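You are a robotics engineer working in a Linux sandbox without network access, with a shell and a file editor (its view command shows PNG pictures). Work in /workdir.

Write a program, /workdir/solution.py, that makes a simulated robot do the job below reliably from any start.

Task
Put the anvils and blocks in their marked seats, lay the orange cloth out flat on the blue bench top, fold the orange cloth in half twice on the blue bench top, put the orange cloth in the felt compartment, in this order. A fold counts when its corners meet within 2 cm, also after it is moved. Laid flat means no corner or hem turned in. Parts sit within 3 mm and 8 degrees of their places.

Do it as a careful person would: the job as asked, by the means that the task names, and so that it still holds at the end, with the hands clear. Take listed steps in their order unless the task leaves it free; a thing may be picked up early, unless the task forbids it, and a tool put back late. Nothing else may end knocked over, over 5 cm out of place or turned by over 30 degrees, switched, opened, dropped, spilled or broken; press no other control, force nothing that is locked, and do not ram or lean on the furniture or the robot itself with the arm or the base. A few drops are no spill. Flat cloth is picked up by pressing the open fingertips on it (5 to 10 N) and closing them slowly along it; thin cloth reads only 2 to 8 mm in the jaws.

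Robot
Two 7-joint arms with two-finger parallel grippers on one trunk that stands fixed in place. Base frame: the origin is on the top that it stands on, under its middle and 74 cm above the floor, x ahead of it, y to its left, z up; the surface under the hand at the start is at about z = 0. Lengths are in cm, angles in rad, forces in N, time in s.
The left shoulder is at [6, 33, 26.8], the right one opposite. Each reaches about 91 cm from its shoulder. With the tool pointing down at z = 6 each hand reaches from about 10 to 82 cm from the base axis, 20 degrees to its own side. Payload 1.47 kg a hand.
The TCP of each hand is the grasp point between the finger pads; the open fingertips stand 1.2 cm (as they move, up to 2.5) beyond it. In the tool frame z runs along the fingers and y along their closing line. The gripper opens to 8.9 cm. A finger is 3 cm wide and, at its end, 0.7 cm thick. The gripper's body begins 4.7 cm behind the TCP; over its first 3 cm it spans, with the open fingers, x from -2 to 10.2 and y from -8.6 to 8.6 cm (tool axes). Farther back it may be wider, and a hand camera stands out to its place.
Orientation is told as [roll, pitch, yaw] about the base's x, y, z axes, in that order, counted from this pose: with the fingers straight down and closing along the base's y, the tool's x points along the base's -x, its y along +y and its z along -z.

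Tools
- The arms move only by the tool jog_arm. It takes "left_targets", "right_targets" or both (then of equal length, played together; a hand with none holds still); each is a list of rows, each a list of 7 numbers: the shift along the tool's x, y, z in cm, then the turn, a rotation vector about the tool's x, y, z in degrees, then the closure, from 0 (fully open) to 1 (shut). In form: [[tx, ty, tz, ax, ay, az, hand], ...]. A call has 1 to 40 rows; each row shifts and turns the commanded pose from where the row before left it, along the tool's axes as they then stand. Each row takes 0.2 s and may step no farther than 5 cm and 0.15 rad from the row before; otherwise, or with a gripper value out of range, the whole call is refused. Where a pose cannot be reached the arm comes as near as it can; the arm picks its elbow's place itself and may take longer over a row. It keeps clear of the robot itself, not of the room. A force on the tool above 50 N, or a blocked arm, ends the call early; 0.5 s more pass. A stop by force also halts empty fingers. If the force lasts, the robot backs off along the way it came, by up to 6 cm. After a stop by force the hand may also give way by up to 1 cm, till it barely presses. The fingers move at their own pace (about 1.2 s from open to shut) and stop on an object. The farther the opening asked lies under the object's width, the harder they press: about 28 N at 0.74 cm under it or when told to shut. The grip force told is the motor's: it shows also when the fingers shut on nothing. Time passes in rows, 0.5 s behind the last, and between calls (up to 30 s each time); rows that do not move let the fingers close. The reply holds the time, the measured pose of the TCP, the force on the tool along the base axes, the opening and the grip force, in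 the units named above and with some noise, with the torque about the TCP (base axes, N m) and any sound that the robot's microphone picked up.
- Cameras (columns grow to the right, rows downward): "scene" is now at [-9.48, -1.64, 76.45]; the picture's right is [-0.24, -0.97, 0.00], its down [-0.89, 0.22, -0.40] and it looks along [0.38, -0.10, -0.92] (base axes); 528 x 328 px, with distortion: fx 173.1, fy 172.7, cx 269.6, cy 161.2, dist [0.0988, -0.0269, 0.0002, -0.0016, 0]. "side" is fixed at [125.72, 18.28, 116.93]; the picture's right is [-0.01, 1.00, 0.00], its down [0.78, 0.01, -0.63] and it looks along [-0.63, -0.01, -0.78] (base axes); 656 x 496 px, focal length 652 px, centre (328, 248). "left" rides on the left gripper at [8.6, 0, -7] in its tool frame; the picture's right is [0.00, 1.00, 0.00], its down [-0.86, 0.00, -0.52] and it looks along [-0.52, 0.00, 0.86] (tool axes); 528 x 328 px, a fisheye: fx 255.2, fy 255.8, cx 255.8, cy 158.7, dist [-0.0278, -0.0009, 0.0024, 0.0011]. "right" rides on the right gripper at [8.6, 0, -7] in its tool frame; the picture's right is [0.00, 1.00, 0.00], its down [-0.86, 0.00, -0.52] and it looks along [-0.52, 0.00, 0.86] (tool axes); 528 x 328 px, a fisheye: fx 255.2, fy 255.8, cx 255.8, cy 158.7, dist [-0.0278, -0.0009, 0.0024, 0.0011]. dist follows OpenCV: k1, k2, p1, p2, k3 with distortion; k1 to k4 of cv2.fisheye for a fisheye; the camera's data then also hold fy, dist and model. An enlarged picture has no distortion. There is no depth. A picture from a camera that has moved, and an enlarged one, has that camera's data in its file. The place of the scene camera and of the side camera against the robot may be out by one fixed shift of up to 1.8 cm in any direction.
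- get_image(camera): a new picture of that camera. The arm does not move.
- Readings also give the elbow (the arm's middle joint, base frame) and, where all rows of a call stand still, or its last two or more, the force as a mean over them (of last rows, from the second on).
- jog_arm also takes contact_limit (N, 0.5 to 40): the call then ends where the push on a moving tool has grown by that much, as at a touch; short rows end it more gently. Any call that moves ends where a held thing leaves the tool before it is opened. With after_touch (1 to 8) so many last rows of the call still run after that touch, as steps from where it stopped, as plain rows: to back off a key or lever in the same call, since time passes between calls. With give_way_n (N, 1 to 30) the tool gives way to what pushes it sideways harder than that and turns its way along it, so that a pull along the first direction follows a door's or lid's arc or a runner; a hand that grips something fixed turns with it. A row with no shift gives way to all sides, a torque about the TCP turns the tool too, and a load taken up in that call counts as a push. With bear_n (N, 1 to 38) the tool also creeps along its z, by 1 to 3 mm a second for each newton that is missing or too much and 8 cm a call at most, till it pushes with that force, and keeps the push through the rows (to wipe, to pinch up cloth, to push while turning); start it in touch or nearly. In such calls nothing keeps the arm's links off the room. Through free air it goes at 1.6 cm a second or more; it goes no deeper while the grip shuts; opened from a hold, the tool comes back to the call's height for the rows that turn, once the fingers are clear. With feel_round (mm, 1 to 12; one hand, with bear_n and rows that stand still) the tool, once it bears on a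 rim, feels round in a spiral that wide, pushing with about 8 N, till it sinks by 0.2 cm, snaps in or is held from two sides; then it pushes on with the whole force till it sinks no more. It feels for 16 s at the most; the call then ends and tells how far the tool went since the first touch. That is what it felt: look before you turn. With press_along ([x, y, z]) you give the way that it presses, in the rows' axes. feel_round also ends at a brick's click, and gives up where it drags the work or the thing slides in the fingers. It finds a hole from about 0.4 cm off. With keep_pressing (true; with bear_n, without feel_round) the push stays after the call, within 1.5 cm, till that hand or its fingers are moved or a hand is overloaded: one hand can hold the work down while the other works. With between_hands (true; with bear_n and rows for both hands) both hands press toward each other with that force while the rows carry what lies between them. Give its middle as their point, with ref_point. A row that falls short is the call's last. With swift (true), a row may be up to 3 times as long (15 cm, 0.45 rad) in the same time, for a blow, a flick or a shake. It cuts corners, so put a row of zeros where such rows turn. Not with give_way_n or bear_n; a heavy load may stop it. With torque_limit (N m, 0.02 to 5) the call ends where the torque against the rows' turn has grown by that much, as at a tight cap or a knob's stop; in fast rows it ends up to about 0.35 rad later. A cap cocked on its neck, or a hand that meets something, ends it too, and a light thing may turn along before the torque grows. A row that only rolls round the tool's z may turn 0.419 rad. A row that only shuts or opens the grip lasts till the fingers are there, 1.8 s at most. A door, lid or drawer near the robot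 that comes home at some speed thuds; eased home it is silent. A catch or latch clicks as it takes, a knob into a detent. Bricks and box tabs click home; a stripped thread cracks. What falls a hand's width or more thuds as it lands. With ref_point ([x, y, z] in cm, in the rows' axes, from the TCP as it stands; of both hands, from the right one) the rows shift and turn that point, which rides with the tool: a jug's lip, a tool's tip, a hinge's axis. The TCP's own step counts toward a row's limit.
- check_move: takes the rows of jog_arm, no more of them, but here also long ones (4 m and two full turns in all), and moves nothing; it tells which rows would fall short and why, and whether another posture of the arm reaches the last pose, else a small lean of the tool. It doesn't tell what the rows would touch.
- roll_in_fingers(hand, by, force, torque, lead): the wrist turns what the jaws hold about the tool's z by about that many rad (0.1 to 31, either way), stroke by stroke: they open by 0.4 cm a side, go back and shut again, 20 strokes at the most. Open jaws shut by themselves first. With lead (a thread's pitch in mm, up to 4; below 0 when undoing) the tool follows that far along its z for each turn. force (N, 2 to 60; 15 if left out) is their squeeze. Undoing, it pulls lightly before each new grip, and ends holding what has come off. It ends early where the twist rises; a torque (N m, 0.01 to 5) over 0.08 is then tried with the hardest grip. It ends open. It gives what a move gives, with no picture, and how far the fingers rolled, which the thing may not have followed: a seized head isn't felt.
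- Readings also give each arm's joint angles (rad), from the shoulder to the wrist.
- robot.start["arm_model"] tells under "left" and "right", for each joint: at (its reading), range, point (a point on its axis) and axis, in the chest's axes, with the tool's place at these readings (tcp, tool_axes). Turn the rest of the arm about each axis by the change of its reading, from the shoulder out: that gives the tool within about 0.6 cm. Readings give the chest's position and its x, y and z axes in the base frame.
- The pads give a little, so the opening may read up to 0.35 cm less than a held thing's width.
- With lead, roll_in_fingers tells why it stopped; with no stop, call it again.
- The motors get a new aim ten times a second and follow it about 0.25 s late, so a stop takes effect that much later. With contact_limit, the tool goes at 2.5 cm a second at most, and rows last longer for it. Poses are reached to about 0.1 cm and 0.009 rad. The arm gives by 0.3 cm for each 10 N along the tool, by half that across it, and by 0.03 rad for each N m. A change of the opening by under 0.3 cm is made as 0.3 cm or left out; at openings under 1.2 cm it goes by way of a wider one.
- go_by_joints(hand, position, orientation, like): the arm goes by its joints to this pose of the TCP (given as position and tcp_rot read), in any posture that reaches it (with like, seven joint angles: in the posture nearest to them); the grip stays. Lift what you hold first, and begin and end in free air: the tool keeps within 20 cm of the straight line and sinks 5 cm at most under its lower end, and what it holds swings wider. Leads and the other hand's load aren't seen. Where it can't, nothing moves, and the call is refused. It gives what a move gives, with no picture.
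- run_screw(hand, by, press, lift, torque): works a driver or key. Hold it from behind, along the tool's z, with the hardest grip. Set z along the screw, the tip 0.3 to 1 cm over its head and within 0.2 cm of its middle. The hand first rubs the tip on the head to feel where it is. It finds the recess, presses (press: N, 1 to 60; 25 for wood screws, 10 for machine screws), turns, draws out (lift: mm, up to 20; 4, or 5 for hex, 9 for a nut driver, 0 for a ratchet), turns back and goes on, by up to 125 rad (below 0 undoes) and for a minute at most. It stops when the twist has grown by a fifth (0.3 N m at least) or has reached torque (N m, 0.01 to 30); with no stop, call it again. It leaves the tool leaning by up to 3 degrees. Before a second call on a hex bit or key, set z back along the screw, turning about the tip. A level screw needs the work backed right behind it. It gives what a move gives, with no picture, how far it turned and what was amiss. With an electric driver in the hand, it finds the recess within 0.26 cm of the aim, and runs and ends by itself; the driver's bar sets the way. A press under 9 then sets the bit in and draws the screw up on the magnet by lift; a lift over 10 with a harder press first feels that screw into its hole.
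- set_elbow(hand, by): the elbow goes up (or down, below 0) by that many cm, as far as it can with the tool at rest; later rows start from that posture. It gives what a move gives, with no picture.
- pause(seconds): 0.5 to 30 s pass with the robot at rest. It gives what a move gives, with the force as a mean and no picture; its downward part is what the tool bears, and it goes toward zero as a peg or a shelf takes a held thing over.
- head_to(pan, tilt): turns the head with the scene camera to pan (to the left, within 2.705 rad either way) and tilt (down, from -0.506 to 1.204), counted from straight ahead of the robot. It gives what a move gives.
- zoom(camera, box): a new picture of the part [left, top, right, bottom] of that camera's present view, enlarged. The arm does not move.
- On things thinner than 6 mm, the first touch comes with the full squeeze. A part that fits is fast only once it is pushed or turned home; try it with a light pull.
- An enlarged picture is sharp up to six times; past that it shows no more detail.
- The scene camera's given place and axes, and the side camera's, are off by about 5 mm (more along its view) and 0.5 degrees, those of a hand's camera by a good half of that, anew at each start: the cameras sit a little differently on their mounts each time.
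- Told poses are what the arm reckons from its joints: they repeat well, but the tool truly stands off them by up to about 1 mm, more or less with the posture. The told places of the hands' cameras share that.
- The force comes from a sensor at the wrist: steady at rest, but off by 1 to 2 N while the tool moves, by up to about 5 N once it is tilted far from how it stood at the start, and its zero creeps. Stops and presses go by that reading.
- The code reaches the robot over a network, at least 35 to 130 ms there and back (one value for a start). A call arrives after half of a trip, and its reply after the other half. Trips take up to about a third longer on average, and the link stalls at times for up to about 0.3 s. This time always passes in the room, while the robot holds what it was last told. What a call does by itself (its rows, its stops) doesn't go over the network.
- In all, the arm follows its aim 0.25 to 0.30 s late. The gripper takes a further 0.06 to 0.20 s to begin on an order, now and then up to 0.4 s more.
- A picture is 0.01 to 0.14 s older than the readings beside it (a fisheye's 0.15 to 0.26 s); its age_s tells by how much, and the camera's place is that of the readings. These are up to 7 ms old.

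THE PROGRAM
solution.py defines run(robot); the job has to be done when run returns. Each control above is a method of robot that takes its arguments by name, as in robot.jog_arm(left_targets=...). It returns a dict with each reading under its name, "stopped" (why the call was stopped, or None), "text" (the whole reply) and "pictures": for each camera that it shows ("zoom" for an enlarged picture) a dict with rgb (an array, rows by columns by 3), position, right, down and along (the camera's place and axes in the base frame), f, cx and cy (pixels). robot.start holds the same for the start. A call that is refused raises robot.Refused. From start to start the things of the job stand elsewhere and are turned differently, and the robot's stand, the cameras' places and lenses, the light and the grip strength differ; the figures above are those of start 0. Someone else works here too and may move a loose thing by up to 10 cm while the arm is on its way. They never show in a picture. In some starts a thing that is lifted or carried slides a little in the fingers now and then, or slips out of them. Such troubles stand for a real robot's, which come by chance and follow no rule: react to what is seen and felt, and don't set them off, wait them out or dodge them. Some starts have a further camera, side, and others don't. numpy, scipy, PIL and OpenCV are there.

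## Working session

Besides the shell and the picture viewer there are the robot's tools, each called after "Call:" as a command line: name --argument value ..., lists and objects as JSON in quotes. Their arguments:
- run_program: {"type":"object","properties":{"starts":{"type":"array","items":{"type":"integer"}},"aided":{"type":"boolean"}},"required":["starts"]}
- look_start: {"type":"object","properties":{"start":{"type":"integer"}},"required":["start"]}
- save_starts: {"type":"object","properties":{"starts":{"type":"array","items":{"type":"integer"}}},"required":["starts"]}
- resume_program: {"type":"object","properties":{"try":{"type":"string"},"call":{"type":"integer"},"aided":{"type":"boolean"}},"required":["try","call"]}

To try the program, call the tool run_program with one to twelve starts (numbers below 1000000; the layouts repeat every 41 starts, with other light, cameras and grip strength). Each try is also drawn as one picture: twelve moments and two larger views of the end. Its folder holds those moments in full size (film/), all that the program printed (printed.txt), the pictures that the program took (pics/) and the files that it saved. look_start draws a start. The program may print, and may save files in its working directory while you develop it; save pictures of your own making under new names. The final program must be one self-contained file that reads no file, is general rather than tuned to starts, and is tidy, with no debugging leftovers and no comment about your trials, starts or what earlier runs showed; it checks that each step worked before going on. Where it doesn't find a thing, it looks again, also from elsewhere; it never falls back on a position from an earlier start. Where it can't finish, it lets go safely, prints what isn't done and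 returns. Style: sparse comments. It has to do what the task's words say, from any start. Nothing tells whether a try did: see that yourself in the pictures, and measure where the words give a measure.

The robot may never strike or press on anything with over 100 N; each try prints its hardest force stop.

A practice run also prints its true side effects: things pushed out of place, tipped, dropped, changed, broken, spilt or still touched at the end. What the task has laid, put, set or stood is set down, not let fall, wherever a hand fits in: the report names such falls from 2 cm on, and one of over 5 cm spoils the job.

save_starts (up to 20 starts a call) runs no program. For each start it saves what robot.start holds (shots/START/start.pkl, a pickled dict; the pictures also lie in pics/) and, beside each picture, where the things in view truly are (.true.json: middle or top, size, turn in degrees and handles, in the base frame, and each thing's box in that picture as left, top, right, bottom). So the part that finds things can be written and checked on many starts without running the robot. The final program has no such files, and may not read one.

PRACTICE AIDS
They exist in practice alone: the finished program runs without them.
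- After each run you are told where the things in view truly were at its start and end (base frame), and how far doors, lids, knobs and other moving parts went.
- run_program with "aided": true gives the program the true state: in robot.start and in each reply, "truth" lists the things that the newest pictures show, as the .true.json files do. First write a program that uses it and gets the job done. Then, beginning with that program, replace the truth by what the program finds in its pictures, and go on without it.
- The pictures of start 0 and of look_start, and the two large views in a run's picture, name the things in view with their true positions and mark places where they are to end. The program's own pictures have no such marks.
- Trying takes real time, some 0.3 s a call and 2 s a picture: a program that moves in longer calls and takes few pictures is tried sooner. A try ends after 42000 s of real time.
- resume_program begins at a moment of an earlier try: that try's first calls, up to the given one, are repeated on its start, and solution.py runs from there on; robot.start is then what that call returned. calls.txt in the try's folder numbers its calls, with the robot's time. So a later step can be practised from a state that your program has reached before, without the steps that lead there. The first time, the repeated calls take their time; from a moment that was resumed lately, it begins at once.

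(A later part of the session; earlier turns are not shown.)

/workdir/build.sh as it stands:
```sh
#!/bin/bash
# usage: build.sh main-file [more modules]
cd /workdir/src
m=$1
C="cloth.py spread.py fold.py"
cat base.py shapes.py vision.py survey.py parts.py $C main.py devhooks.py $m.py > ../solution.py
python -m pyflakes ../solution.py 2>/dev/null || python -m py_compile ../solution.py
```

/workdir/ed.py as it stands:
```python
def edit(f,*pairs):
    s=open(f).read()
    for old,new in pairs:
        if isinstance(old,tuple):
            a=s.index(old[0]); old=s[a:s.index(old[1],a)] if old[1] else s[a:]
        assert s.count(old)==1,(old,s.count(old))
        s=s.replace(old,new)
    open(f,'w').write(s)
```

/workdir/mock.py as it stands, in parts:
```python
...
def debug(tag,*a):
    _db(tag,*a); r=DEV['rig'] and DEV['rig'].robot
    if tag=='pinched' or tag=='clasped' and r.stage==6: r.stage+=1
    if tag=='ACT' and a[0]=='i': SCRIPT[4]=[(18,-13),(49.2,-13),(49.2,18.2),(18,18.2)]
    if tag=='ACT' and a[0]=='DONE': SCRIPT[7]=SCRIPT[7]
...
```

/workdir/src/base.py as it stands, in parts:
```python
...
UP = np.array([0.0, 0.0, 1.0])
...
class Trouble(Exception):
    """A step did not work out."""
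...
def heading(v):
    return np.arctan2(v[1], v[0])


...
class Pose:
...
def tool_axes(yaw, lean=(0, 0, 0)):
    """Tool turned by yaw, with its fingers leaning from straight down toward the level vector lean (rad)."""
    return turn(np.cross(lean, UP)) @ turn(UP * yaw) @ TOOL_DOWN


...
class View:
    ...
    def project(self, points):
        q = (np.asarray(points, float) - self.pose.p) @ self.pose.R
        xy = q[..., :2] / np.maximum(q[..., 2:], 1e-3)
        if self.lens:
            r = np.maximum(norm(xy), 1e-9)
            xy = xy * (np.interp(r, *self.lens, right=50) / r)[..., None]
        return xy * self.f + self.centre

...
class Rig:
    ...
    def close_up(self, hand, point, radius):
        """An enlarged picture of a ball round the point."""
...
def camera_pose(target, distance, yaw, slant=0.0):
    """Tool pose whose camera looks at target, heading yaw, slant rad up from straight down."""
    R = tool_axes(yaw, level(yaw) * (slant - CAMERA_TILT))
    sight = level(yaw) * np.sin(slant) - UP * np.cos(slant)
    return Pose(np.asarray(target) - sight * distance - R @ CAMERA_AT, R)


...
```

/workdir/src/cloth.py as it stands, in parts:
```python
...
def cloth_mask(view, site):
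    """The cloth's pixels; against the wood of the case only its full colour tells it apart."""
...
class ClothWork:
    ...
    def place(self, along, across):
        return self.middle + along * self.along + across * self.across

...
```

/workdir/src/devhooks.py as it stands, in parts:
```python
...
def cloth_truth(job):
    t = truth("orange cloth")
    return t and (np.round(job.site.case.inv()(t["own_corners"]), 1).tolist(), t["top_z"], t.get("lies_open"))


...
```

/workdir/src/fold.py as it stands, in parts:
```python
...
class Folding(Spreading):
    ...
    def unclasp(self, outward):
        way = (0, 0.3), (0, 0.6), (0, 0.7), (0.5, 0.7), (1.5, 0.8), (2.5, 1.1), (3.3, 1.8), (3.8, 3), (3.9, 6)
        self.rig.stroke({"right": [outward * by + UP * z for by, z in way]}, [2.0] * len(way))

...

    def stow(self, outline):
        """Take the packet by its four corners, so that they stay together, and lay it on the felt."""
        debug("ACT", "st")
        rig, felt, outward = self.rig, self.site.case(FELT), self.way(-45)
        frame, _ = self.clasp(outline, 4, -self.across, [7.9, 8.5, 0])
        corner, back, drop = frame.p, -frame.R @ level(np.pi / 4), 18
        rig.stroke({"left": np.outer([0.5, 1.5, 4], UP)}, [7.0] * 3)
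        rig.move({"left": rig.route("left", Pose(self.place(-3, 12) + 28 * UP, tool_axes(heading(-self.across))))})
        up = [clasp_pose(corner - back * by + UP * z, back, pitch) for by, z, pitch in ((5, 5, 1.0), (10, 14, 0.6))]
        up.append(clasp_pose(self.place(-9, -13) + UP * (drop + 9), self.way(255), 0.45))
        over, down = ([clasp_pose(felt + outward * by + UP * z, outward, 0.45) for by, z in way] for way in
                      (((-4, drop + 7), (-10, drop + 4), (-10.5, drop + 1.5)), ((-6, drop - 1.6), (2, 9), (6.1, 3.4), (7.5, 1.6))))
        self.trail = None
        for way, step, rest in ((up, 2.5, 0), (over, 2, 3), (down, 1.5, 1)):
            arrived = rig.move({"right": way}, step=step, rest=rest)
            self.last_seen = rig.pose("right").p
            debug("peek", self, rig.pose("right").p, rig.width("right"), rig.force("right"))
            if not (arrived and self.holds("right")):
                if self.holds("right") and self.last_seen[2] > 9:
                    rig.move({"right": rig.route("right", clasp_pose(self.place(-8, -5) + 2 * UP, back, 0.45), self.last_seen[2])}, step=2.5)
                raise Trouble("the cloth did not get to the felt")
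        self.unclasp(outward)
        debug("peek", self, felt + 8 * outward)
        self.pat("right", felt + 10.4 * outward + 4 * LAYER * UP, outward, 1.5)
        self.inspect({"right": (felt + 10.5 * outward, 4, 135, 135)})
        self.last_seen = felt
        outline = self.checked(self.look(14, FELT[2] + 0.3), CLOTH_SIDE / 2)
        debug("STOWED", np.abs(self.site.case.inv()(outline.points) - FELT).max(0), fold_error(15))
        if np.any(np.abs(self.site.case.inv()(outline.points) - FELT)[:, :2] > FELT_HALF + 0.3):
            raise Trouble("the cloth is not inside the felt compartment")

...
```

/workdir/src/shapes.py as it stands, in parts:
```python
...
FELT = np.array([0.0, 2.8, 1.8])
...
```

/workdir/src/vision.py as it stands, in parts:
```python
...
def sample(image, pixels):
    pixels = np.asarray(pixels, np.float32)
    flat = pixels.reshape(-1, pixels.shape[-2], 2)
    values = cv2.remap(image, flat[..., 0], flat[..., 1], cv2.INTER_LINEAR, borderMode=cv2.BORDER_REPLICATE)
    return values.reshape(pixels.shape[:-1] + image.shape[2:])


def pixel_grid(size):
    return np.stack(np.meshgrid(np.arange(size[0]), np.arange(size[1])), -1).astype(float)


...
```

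View /workdir/pics/m.png

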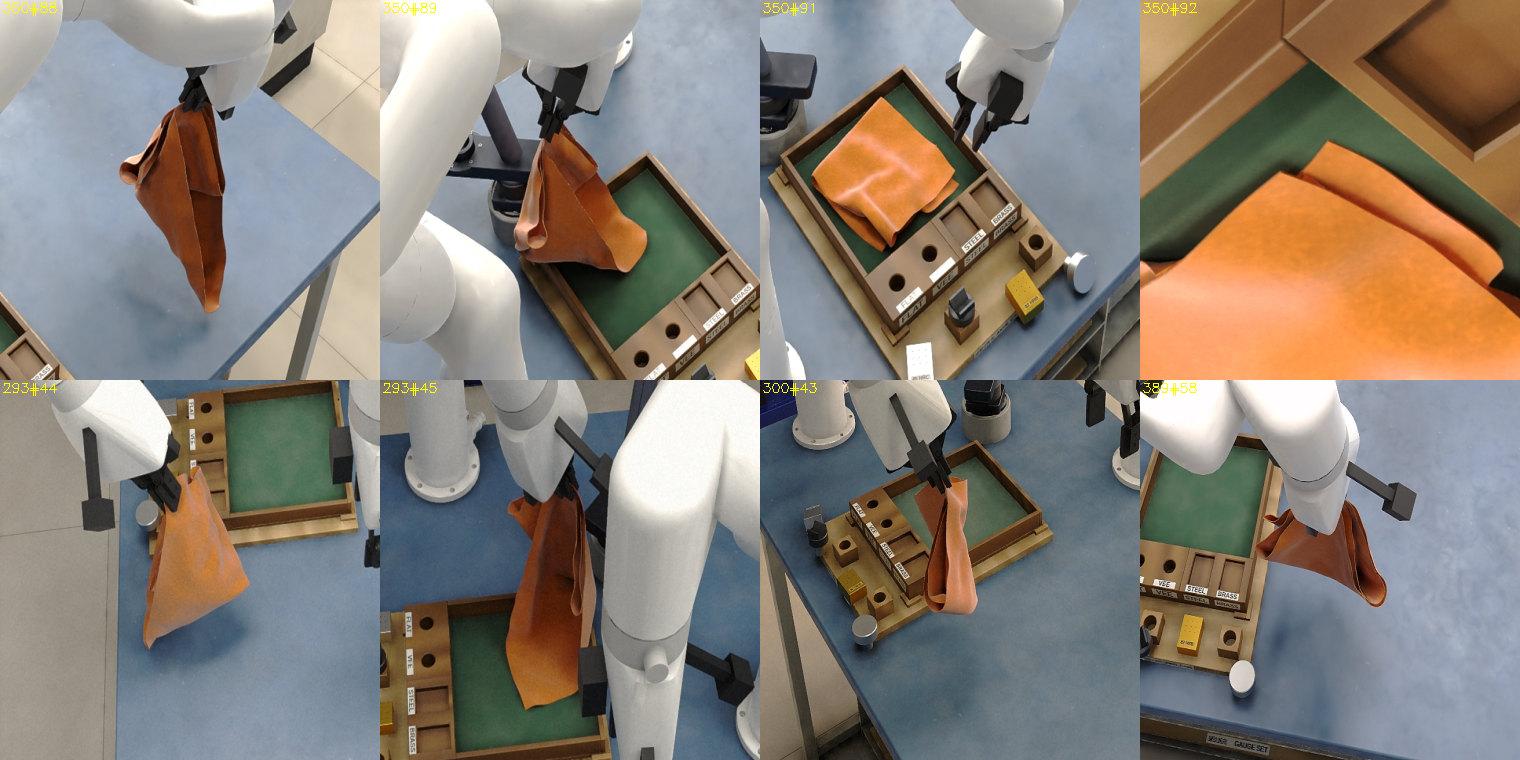

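```bash
cd /workdir; python - <<'E'
from ed import edit
edit('src/fold.py',
('''    def stow(self, outline):''','''    def dangles(self):
        """Whether a corner that the jaws have missed trails on the felt before the hanging packet."""
        spots = self.site.case(FELT + (pixel_grid([15, 15]) * 0.5 - [1, 4]) @ np.eye(2, 3))
        view = self.rig.close_up("left", self.site.case(FELT), 12)
        share = sample(np.float32(cloth_mask(view, self.site)), view.project(spots)).mean()
        debug("dangle", dict(keep=1, view=view, case=self.site.case), float(share), cloth_truth(self))
        return share > 0.06

    def stow(self, outline):'''),
('Pose(self.place(-3, 12) + 28 * UP, tool_axes(heading(-self.across)))','camera_pose(felt, 52, heading(self.way(205)), 0.85)'),
('''        self.trail = None
        for way, step, rest in ((up''','''        self.trail, missed = None, False
        for way, step, rest in ((up'''),
('''                raise Trouble("the cloth did not get to the felt")
        self.unclasp(outward)
        debug("peek", self, felt + 8 * outward)
''','''                raise Trouble("the cloth did not get to the felt")
            missed |= way is over and self.dangles()
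        self.unclasp(outward)
        debug("peek", self, felt + 8 * outward)
        if missed:
            raise Trouble("one of the cloth's corners was not in the jaws")
'''))
E
./build.sh run_cloth; N=3 timeout 500 python mock.py 2>&1 | tail -8; grep -n "def pixel_grid" -A6 src/*.py | head -12; grep -n "def sample" -A8 src/vision.py
```

```text
one of the cloth's corners was not in the jaws; trying again
[390 7] ACT: D 0 [-0.04  2.2   1.8 ]
[406 7] pinched: [0.42] [0.0]
[406 7] CRASH: OutOfTime

src/vision.py:13:def pixel_grid(size):
src/vision.py-14-    return np.stack(np.meshgrid(np.arange(size[0]), np.arange(size[1])), -1).astype(float)
src/vision.py-15-
src/vision.py-16-
src/vision.py-17-def blur(image, sigma):
src/vision.py-18-    return cv2.GaussianBlur(image.astype(np.float32), (0, 0), sigma)
src/vision.py-19-
6:def sample(image, pixels):
7-    pixels = np.asarray(pixels, np.float32)
8-    flat = pixels.reshape(-1, pixels.shape[-2], 2)
9-    values = cv2.remap(image, flat[..., 0], flat[..., 1], cv2.INTER_LINEAR, borderMode=cv2.BORDER_REPLICATE)
10-    return values.reshape(pixels.shape[:-1] + image.shape[2:])
11-
12-
13-def pixel_grid(size):
14-    return np.stack(np.meshgrid(np.arange(size[0]), np.arange(size[1])), -1).astype(float)
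```

Call:
run_program --starts '[416,423,430,473,457,464,471,514,498,505,512,555]' --aided true

```text
start 416: the program ran to its end; ended at 641 s after 308 calls; force stops 0; side effects: anvil cloth is still touched; picture: runs/049_start416/film.png
truly, at the start (base frame, cm): flat anvil middle [48.7, -9.9, 3.0], turned 65.0 degrees; vee anvil middle [38.0, -16.8, 3.5], turned 45.0 degrees; steel hardness block middle [33.4, -21.4, 2.1], turned 45.0 degrees; brass hardness block middle [42.6, -12.2, 2.1], turned 45.0 degrees; orange cloth middle [61.1, 23.1, 2.3], its own corners [[53.0, 24.2, 3.0], [61.9, 31.8, 2.1], [61.1, 28.2, 5.4], [57.2, 14.4, 0.1]], 22% lying open; blue bench top top [31.8, 15.6, 0.0], turned 45.0 degrees; felt compartment top [25.6, 0.5, 1.8], turned 45.0 degrees; anvil case middle [27.6, -1.5, 2.7], turned 45.0 degrees; anvil case work board middle [30.0, -3.9, 1.7], turned 45.0 degrees
truly, at the end (base frame, cm): flat anvil middle [48.7, -9.9, 3.0], turned 65.0 degrees; vee anvil middle [38.0, -16.8, 3.5], turned 45.0 degrees; steel hardness block middle [33.4, -21.4, 2.1], turned 45.0 degrees; brass hardness block middle [42.6, -12.2, 2.1], turned 45.0 degrees; orange cloth middle [27.4, -46.6, 12.7], its own corners [[21.7, -48.8, 9.6], [25.0, -48.8, 18.2], [24.3, -49.2, 0.1], [32.5, -44.7, -4.8]], 16% lying open; blue bench top top [31.8, 15.6, 0.0], turned 45.0 degrees; felt compartment top [25.6, 0.5, 1.8], turned 45.0 degrees
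the cloth's corners do not meet; trying again
the cloth's layers do not lie evenly; trying again
the cloth did not stay in the fingers; trying again
the fingers did not catch the cloth; trying again
Stopped: the cloth was not found. Not done: laying the cloth out flat, folding it twice, putting it in the felt compartment.

start 423: the program ran to its end; ended at 953 s after 442 calls; force stops 0; side effects: anvil cloth is still touched; picture: runs/049_start423/film.png
truly, at the start (base frame, cm): flat anvil middle [52.7, -8.3, 1.8], turned -35.0 degrees; vee anvil middle [37.6, -21.6, 3.3], turned -105.0 degrees; steel hardness block middle [30.8, -25.4, 1.6], turned -67.0 degrees; brass hardness block middle [44.5, -13.4, 2.1], turned 139.0 degrees; orange cloth middle [53.4, 25.9, 2.2], its own corners [[46.0, 26.8, 1.1], [56.4, 34.9, 1.1], [52.7, 29.6, 6.4], [51.9, 15.5, 0.1]], 24% lying open; blue bench top top [31.8, 15.6, 0.0], turned 45.0 degrees; felt compartment top [25.6, 0.5, 1.8], turned 45.0 degrees; anvil case middle [27.6, -1.5, 2.7], turned 45.0 degrees; anvil case work board middle [30.1, -3.9, 1.7], turned 45.0 degrees
truly, at the end (base frame, cm): flat anvil middle [52.7, -8.3, 1.8], turned -35.0 degrees; vee anvil middle [37.6, -21.6, 3.3], turned -105.0 degrees; steel hardness block middle [30.7, -25.4, 1.6], turned -67.0 degrees; brass hardness block middle [44.5, -13.4, 2.1], turned 139.0 degrees; orange cloth middle [50.3, 23.0, 0.3], its own corners [[53.5, 42.8, 0.4], [34.1, 20.9, 0.0], [49.7, 1.2, 0.1], [71.2, 23.8, 0.1]], 82% lying open; blue bench top top [31.8, 15.6, 0.0], turned 45.0 degrees; felt compartment top [25.6, 0.5, 1.8], turned 45.0 degrees; anvil case middle [27.6, -1.5, 2.7], turned 45.0 degrees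; anvil case work board middle [30.1, -3.9, 1.7], turned 45.0 degrees
the cloth's corners do not meet; trying again
the right hand did not catch the cloth's corner; trying again

start 430: the program ran to its end; ended at 916 s after 420 calls; force stops 0; side effects: anvil cloth is still touched; picture: runs/049_start430/film.png
truly, at the start (base frame, cm): flat anvil middle [52.4, -8.6, 1.8], turned 168.0 degrees; vee anvil middle [39.7, -19.1, 3.4], turned -10.0 degrees; steel hardness block middle [35.1, -26.5, 1.6], turned 167.0 degrees; brass hardness block middle [42.6, -12.2, 2.1], turned 45.0 degrees; orange cloth middle [54.9, 24.3, 1.9], its own corners [[48.7, 21.3, 2.5], [54.1, 32.1, 0.1], [56.1, 32.3, 0.5], [52.5, 14.4, 0.1]], 27% lying open; blue bench top top [31.8, 15.6, 0.0], turned 45.0 degrees; felt compartment top [25.6, 0.5, 1.8], turned 45.0 degrees; anvil case middle [27.6, -1.5, 2.7], turned 45.0 degrees; anvil case work board middle [30.1, -3.9, 1.7], turned 45.0 degrees
truly, at the end (base frame, cm): flat anvil middle [52.4, -8.6, 1.8], turned 168.0 degrees; vee anvil middle [39.7, -19.1, 3.4], turned -10.0 degrees; steel hardness block middle [35.1, -26.5, 1.6], turned 167.0 degrees; brass hardness block middle [42.6, -12.2, 2.1], turned 45.0 degrees; orange cloth middle [26.7, 0.0, 2.8], its own corners [[33.7, -0.2, 4.5], [33.8, 0.7, 4.9], [34.1, 0.5, 5.1], [33.7, 0.7, 4.5]], 23% lying open; blue bench top top [31.8, 15.6, 0.0], turned 45.0 degrees; felt compartment top [25.6, 0.5, 1.8], turned 45.0 degrees; anvil case middle [27.6, -1.5, 2.7], turned 45.0 degrees; anvil case work board middle [30.1, -3.9, 1.7], turned 45.0 degrees
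the fingers did not catch the cloth; trying again
the cloth's corners do not meet; trying again
the fingers did not catch the cloth; trying again

start 473: the program ran to its end; ended at 902 s after 418 calls; force stops 0; side effects: anvil cloth is still touched; picture: runs/049_start473/film.png
truly, at the start (base frame, cm): flat anvil middle [45.7, -16.2, 1.6], turned 62.0 degrees; vee anvil middle [30.9, -23.8, 3.5], turned 45.0 degrees; steel hardness block middle [26.2, -29.5, 2.1], turned 12.0 degrees; brass hardness block middle [38.8, -20.4, 2.1], turned 39.0 degrees; orange cloth middle [51.7, 15.5, 2.2], its own corners [[44.2, 17.2, 0.4], [56.2, 23.8, 1.3], [50.1, 22.5, 4.5], [49.0, 7.4, 0.1]], 23% lying open; blue bench top top [24.7, 8.5, 0.0], turned 45.0 degrees; felt compartment top [18.6, -6.5, 1.8], turned 45.0 degrees; anvil case middle [20.6, -8.6, 2.7], turned 45.0 degrees; anvil case work board middle [23.0, -11.0, 1.7], turned 45.0 degrees
truly, at the end (base frame, cm): flat anvil middle [45.7, -16.2, 1.6], turned 62.0 degrees; vee anvil middle [30.9, -23.8, 3.5], turned 45.0 degrees; steel hardness block middle [26.2, -29.5, 2.1], turned 12.0 degrees; brass hardness block middle [38.8, -20.4, 2.1], turned 39.0 degrees; orange cloth middle [50.3, 22.1, 0.3], its own corners [[34.5, 17.6, 0.0], [53.5, 42.2, 0.5], [71.8, 21.3, 0.1], [48.1, 1.1, 0.2]], 83% lying open; blue bench top top [24.7, 8.5, 0.0], turned 45.0 degrees; felt compartment top [18.6, -6.6, 1.8], turned 45.0 degrees; anvil case middle [20.6, -8.6, 2.7], turned 45.0 degrees; anvil case work board middle [23.0, -11.0, 1.7], turned 45.0 degrees
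the cloth's layers do not lie evenly; trying again

start 457: the program ran to its end; ended at 931 s after 426 calls; force stops 0; side effects: anvil cloth is still touched; picture: runs/049_start457/film.png
truly, at the start (base frame, cm): flat anvil middle [48.7, -9.9, 3.0], turned 65.0 degrees; vee anvil middle [38.0, -16.8, 3.5], turned 45.0 degrees; steel hardness block middle [33.4, -21.4, 2.1], turned 45.0 degrees; brass hardness block middle [42.6, -12.2, 2.1], turned 45.0 degrees; orange cloth middle [61.1, 23.1, 2.3], its own corners [[53.0, 24.2, 3.0], [61.9, 31.8, 2.1], [61.1, 28.2, 5.4], [57.2, 14.4, 0.1]], 22% lying open; blue bench top top [31.8, 15.6, 0.0], turned 45.0 degrees; felt compartment top [25.6, 0.5, 1.8], turned 45.0 degrees; anvil case middle [27.6, -1.5, 2.7], turned 45.0 degrees; anvil case work board middle [30.0, -3.9, 1.7], turned 45.0 degrees
truly, at the end (base frame, cm): flat anvil middle [48.7, -9.9, 3.0], turned 65.0 degrees; vee anvil middle [38.0, -16.8, 3.5], turned 45.0 degrees; steel hardness block middle [33.4, -21.4, 2.1], turned 45.0 degrees; brass hardness block middle [42.6, -12.2, 2.1], turned 45.0 degrees; orange cloth middle [49.4, 24.1, 0.5], its own corners [[71.4, 24.4, 0.6], [51.7, 4.9, 0.1], [31.6, 24.1, 0.1], [48.0, 45.3, 0.1]], 89% lying open; blue bench top top [31.8, 15.6, 0.0], turned 45.0 degrees; felt compartment top [25.6, 0.5, 1.8], turned 45.0 degrees; anvil case work board middle [30.0, -3.9, 1.7], turned 45.0 degrees; anvil case middle [27.6, -1.5, 2.7], turned 45.0 degrees
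the fingers did not catch the cloth; trying again
the fingers did not catch the cloth; trying again
the fingers did not catch the cloth; trying again
the cloth's free end would not lie straight; trying again

start 464: the program ran to its end; ended at 909 s after 420 calls; force stops 0; side effects: anvil cloth is still touched; picture: runs/049_start464/film.png
truly, at the start (base frame, cm): flat anvil middle [52.7, -8.3, 1.8], turned -35.0 degrees; vee anvil middle [37.6, -21.6, 3.3], turned -105.0 degrees; steel hardness block middle [30.8, -25.4, 1.6], turned -67.0 degrees; brass hardness block middle [44.5, -13.4, 2.1], turned 139.0 degrees; orange cloth middle [53.4, 25.9, 2.2], its own corners [[46.0, 26.8, 1.1], [56.4, 34.9, 1.1], [52.7, 29.6, 6.4], [51.9, 15.5, 0.1]], 24% lying open; blue bench top top [31.8, 15.6, 0.0], turned 45.0 degrees; felt compartment top [25.6, 0.5, 1.8], turned 45.0 degrees; anvil case middle [27.6, -1.5, 2.7], turned 45.0 degrees; anvil case work board middle [30.1, -3.9, 1.7], turned 45.0 degrees
truly, at the end (base frame, cm): flat anvil middle [52.7, -8.3, 1.8], turned -35.0 degrees; vee anvil middle [37.6, -21.6, 3.3], turned -105.0 degrees; steel hardness block middle [30.8, -25.4, 1.6], turned -67.0 degrees; brass hardness block middle [44.5, -13.4, 2.1], turned 139.0 degrees; orange cloth middle [45.2, 27.0, 4.2], its own corners [[43.0, 6.9, 0.2], [30.5, 20.1, 10.5], [52.4, 41.7, 11.1], [65.0, 28.3, 0.1]], 65% lying open; blue bench top top [31.8, 15.6, 0.0], turned 45.0 degrees; felt compartment top [25.6, 0.5, 1.8], turned 45.0 degrees; anvil case middle [27.6, -1.5, 2.7], turned 45.0 degrees; anvil case work board middle [30.1, -3.9, 1.7], turned 45.0 degrees
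the cloth's corners do not meet; trying again
the fingers did not catch the cloth; trying again
the cloth's layers do not lie evenly; trying again

start 471: the program ran to its end; ended at 900 s after 406 calls; force stops 0; side effects: none; picture: runs/049_start471/film.png
truly, at the start (base frame, cm): flat anvil middle [52.4, -8.6, 1.8], turned 168.0 degrees; vee anvil middle [39.7, -19.1, 3.4], turned -10.0 degrees; steel hardness block middle [35.1, -26.5, 1.6], turned 167.0 degrees; brass hardness block middle [42.6, -12.2, 2.1], turned 45.0 degrees; orange cloth middle [54.9, 24.3, 1.9], its own corners [[48.7, 21.3, 2.5], [54.1, 32.1, 0.1], [56.1, 32.3, 0.5], [52.5, 14.4, 0.1]], 27% lying open; blue bench top top [31.8, 15.6, 0.0], turned 45.0 degrees; felt compartment top [25.6, 0.5, 1.8], turned 45.0 degrees; anvil case middle [27.6, -1.5, 2.7], turned 45.0 degrees; anvil case work board middle [30.1, -3.9, 1.7], turned 45.0 degrees
truly, at the end (base frame, cm): flat anvil middle [52.4, -8.6, 1.8], turned 168.0 degrees; vee anvil middle [39.7, -19.1, 3.4], turned -10.0 degrees; steel hardness block middle [35.1, -26.5, 1.6], turned 167.0 degrees; brass hardness block middle [42.6, -12.2, 2.1], turned 45.0 degrees; orange cloth middle [46.5, 27.8, 0.5], its own corners [[49.4, 39.1, 0.1], [67.5, 29.6, 0.1], [46.8, 7.5, 0.1], [29.1, 23.8, 0.7]], 76% lying open; blue bench top top [31.8, 15.6, 0.0], turned 45.0 degrees; felt compartment top [25.6, 0.5, 1.8], turned 45.0 degrees; anvil case middle [27.6, -1.5, 2.7], turned 45.0 degrees; anvil case work board middle [30.1, -3.9, 1.7], turned 45.0 degrees
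the fingers did not catch the cloth; trying again
the cloth's corners do not meet; trying again
the cloth's layers do not lie evenly; trying again
the fingers did not catch the cloth; trying again

start 514: the program ran to its end; ended at 947 s after 419 calls; force stops 0; side effects: anvil cloth is still touched; picture: runs/049_start514/film.png
truly, at the start (base frame, cm): flat anvil middle [45.7, -16.2, 1.6], turned 62.0 degrees; vee anvil middle [30.9, -23.8, 3.5], turned 45.0 degrees; steel hardness block middle [26.2, -29.5, 2.1], turned 12.0 degrees; brass hardness block middle [38.8, -20.4, 2.1], turned 39.0 degrees; orange cloth middle [51.7, 15.5, 2.2], its own corners [[44.2, 17.2, 0.4], [56.2, 23.8, 1.3], [50.1, 22.5, 4.5], [49.0, 7.4, 0.1]], 23% lying open; blue bench top top [24.7, 8.5, 0.0], turned 45.0 degrees; felt compartment top [18.6, -6.5, 1.8], turned 45.0 degrees; anvil case middle [20.6, -8.6, 2.7], turned 45.0 degrees; anvil case work board middle [23.0, -11.0, 1.7], turned 45.0 degrees
truly, at the end (base frame, cm): flat anvil middle [45.7, -16.2, 1.6], turned 62.0 degrees; vee anvil middle [30.9, -23.8, 3.5], turned 45.0 degrees; steel hardness block middle [26.2, -29.5, 2.1], turned 12.0 degrees; brass hardness block middle [38.8, -20.4, 2.1], turned 39.0 degrees; orange cloth middle [7.8, -7.3, 12.8], its own corners [[8.2, -8.1, 21.8], [8.6, -6.5, 22.8], [8.3, -6.7, 22.2], [8.4, -5.7, 22.2]], 11% lying open; blue bench top top [24.7, 8.5, 0.0], turned 45.0 degrees; felt compartment top [18.6, -6.5, 1.8], turned 45.0 degrees; anvil case middle [20.6, -8.6, 2.7], turned 45.0 degrees; anvil case work board middle [23.0, -11.0, 1.7], turned 45.0 degrees
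the cloth's corners do not meet; trying again

start 498: the program ran to its end; ended at 910 s after 428 calls; force stops 0; side effects: anvil cloth is still touched; picture: runs/049_start498/film.png
truly, at the start (base frame, cm): flat anvil middle [48.7, -9.9, 3.0], turned 65.0 degrees; vee anvil middle [38.0, -16.8, 3.5], turned 45.0 degrees; steel hardness block middle [33.4, -21.4, 2.1], turned 45.0 degrees; brass hardness block middle [42.6, -12.2, 2.1], turned 45.0 degrees; orange cloth middle [61.1, 23.1, 2.3], its own corners [[53.0, 24.2, 3.0], [61.9, 31.8, 2.1], [61.1, 28.2, 5.4], [57.2, 14.4, 0.1]], 22% lying open; blue bench top top [31.8, 15.6, 0.0], turned 45.0 degrees; felt compartment top [25.6, 0.5, 1.8], turned 45.0 degrees; anvil case middle [27.6, -1.5, 2.7], turned 45.0 degrees; anvil case work board middle [30.0, -3.9, 1.7], turned 45.0 degrees
truly, at the end (base frame, cm): flat anvil middle [48.7, -9.9, 3.0], turned 65.0 degrees; vee anvil middle [38.0, -16.8, 3.5], turned 45.0 degrees; steel hardness block middle [33.4, -21.4, 2.1], turned 45.0 degrees; brass hardness block middle [42.6, -12.2, 2.1], turned 45.0 degrees; orange cloth middle [53.2, 25.4, 2.5], its own corners [[47.1, 20.4, 9.3], [42.5, 22.9, 0.1], [42.1, 22.7, 0.1], [47.2, 20.3, 9.0]], 27% lying open; blue bench top top [31.8, 15.6, 0.0], turned 45.0 degrees; felt compartment top [25.6, 0.5, 1.8], turned 45.0 degrees; anvil case middle [27.6, -1.5, 2.7], turned 45.0 degrees; anvil case work board middle [30.0, -3.9, 1.7], turned 45.0 degrees

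start 505: the program ran to its end; ended at 904 s after 423 calls; force stops 0; side effects: none; picture: runs/049_start505/film.png
truly, at the start (base frame, cm): flat anvil middle [52.7, -8.3, 1.8], turned -35.0 degrees; vee anvil middle [37.6, -21.6, 3.3], turned -105.0 degrees; steel hardness block middle [30.8, -25.4, 1.6], turned -67.0 degrees; brass hardness block middle [44.5, -13.4, 2.1], turned 139.0 degrees; orange cloth middle [53.4, 25.9, 2.2], its own corners [[46.0, 26.8, 1.1], [56.4, 34.9, 1.1], [52.7, 29.6, 6.4], [51.9, 15.5, 0.1]], 24% lying open; blue bench top top [31.8, 15.6, 0.0], turned 45.0 degrees; felt compartment top [25.6, 0.5, 1.8], turned 45.0 degrees; anvil case middle [27.6, -1.5, 2.7], turned 45.0 degrees; anvil case work board middle [30.1, -3.9, 1.7], turned 45.0 degrees
truly, at the end (base frame, cm): flat anvil middle [52.7, -8.3, 1.8], turned -35.0 degrees; vee anvil middle [37.6, -21.6, 3.3], turned -105.0 degrees; steel hardness block middle [30.7, -25.4, 1.6], turned -66.0 degrees; brass hardness block middle [44.5, -13.4, 2.1], turned 139.0 degrees; orange cloth middle [48.7, 30.8, 0.7], its own corners [[57.0, 44.6, 0.4], [60.8, 22.1, 0.1], [40.9, 18.2, 0.1], [55.3, 29.0, 0.1]], 49% lying open; blue bench top top [31.8, 15.6, 0.0], turned 45.0 degrees; felt compartment top [25.6, 0.5, 1.8], turned 45.0 degrees; anvil case middle [27.6, -1.5, 2.7], turned 45.0 degrees; anvil case work board middle [30.1, -3.9, 1.7], turned 45.0 degrees
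the cloth's layers do not lie evenly; trying again

start 512: the program ran to its end; ended at 945 s after 438 calls; force stops 0; side effects: anvil cloth is still touched; picture: runs/049_start512/film.png
truly, at the start (base frame, cm): flat anvil middle [52.4, -8.6, 1.8], turned 168.0 degrees; vee anvil middle [39.7, -19.1, 3.4], turned -10.0 degrees; steel hardness block middle [35.1, -26.5, 1.6], turned 167.0 degrees; brass hardness block middle [42.6, -12.2, 2.1], turned 45.0 degrees; orange cloth middle [54.9, 24.3, 1.9], its own corners [[48.7, 21.3, 2.5], [54.1, 32.1, 0.1], [56.1, 32.3, 0.5], [52.5, 14.4, 0.1]], 27% lying open; blue bench top top [31.8, 15.6, 0.0], turned 45.0 degrees; felt compartment top [25.6, 0.5, 1.8], turned 45.0 degrees; anvil case middle [27.6, -1.5, 2.7], turned 45.0 degrees; anvil case work board middle [30.1, -3.9, 1.7], turned 45.0 degrees
truly, at the end (base frame, cm): flat anvil middle [52.4, -8.6, 1.8], turned 168.0 degrees; vee anvil middle [39.7, -19.1, 3.4], turned -10.0 degrees; steel hardness block middle [35.1, -26.5, 1.6], turned 167.0 degrees; brass hardness block middle [42.6, -12.2, 2.1], turned 45.0 degrees; orange cloth middle [51.5, 35.6, 1.2], its own corners [[53.0, 28.4, 0.1], [55.7, 28.3, 0.2], [48.7, 28.2, 2.3], [44.2, 26.1, 0.5]], 26% lying open; blue bench top top [31.8, 15.6, 0.0], turned 45.0 degrees; felt compartment top [25.6, 0.5, 1.8], turned 45.0 degrees; anvil case middle [27.6, -1.5, 2.7], turned 45.0 degrees; anvil case work board middle [30.1, -3.9, 1.7], turned 45.0 degrees
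the cloth's corners do not meet; trying again
the fingers did not catch the cloth; trying again
the cloth's layers do not lie evenly; trying again

start 555: the program ran to its end; ended at 864 s after 399 calls; force stops 0; side effects: anvil cloth is still touched; picture: runs/049_start555/film.png
truly, at the start (base frame, cm): flat anvil middle [45.7, -16.2, 1.6], turned 62.0 degrees; vee anvil middle [30.9, -23.8, 3.5], turned 45.0 degrees; steel hardness block middle [26.2, -29.5, 2.1], turned 12.0 degrees; brass hardness block middle [38.8, -20.4, 2.1], turned 39.0 degrees; orange cloth middle [51.7, 15.5, 2.2], its own corners [[44.2, 17.2, 0.4], [56.2, 23.8, 1.3], [50.1, 22.5, 4.5], [49.0, 7.4, 0.1]], 23% lying open; blue bench top top [24.7, 8.5, 0.0], turned 45.0 degrees; felt compartment top [18.6, -6.5, 1.8], turned 45.0 degrees; anvil case middle [20.6, -8.6, 2.7], turned 45.0 degrees; anvil case work board middle [23.0, -11.0, 1.7], turned 45.0 degrees
truly, at the end (base frame, cm): flat anvil middle [45.7, -16.2, 1.6], turned 62.0 degrees; vee anvil middle [30.9, -23.8, 3.5], turned 45.0 degrees; steel hardness block middle [26.2, -29.5, 2.1], turned 12.0 degrees; brass hardness block middle [38.8, -20.4, 2.1], turned 39.0 degrees; orange cloth middle [52.6, 24.8, 2.3], its own corners [[46.7, 20.6, 9.5], [46.7, 20.3, 9.3], [41.5, 22.8, 0.3], [41.9, 23.0, 0.1]], 26% lying open; blue bench top top [24.7, 8.5, 0.0], turned 45.0 degrees; felt compartment top [18.6, -6.5, 1.8], turned 45.0 degrees; anvil case middle [20.6, -8.6, 2.7], turned 45.0 degrees; anvil case work board middle [23.0, -11.0, 1.7], turned 45.0 degrees
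the fingers did not catch the cloth; trying again
the cloth's corners do not meet; trying again
the cloth did not stay in the fingers; trying again
```

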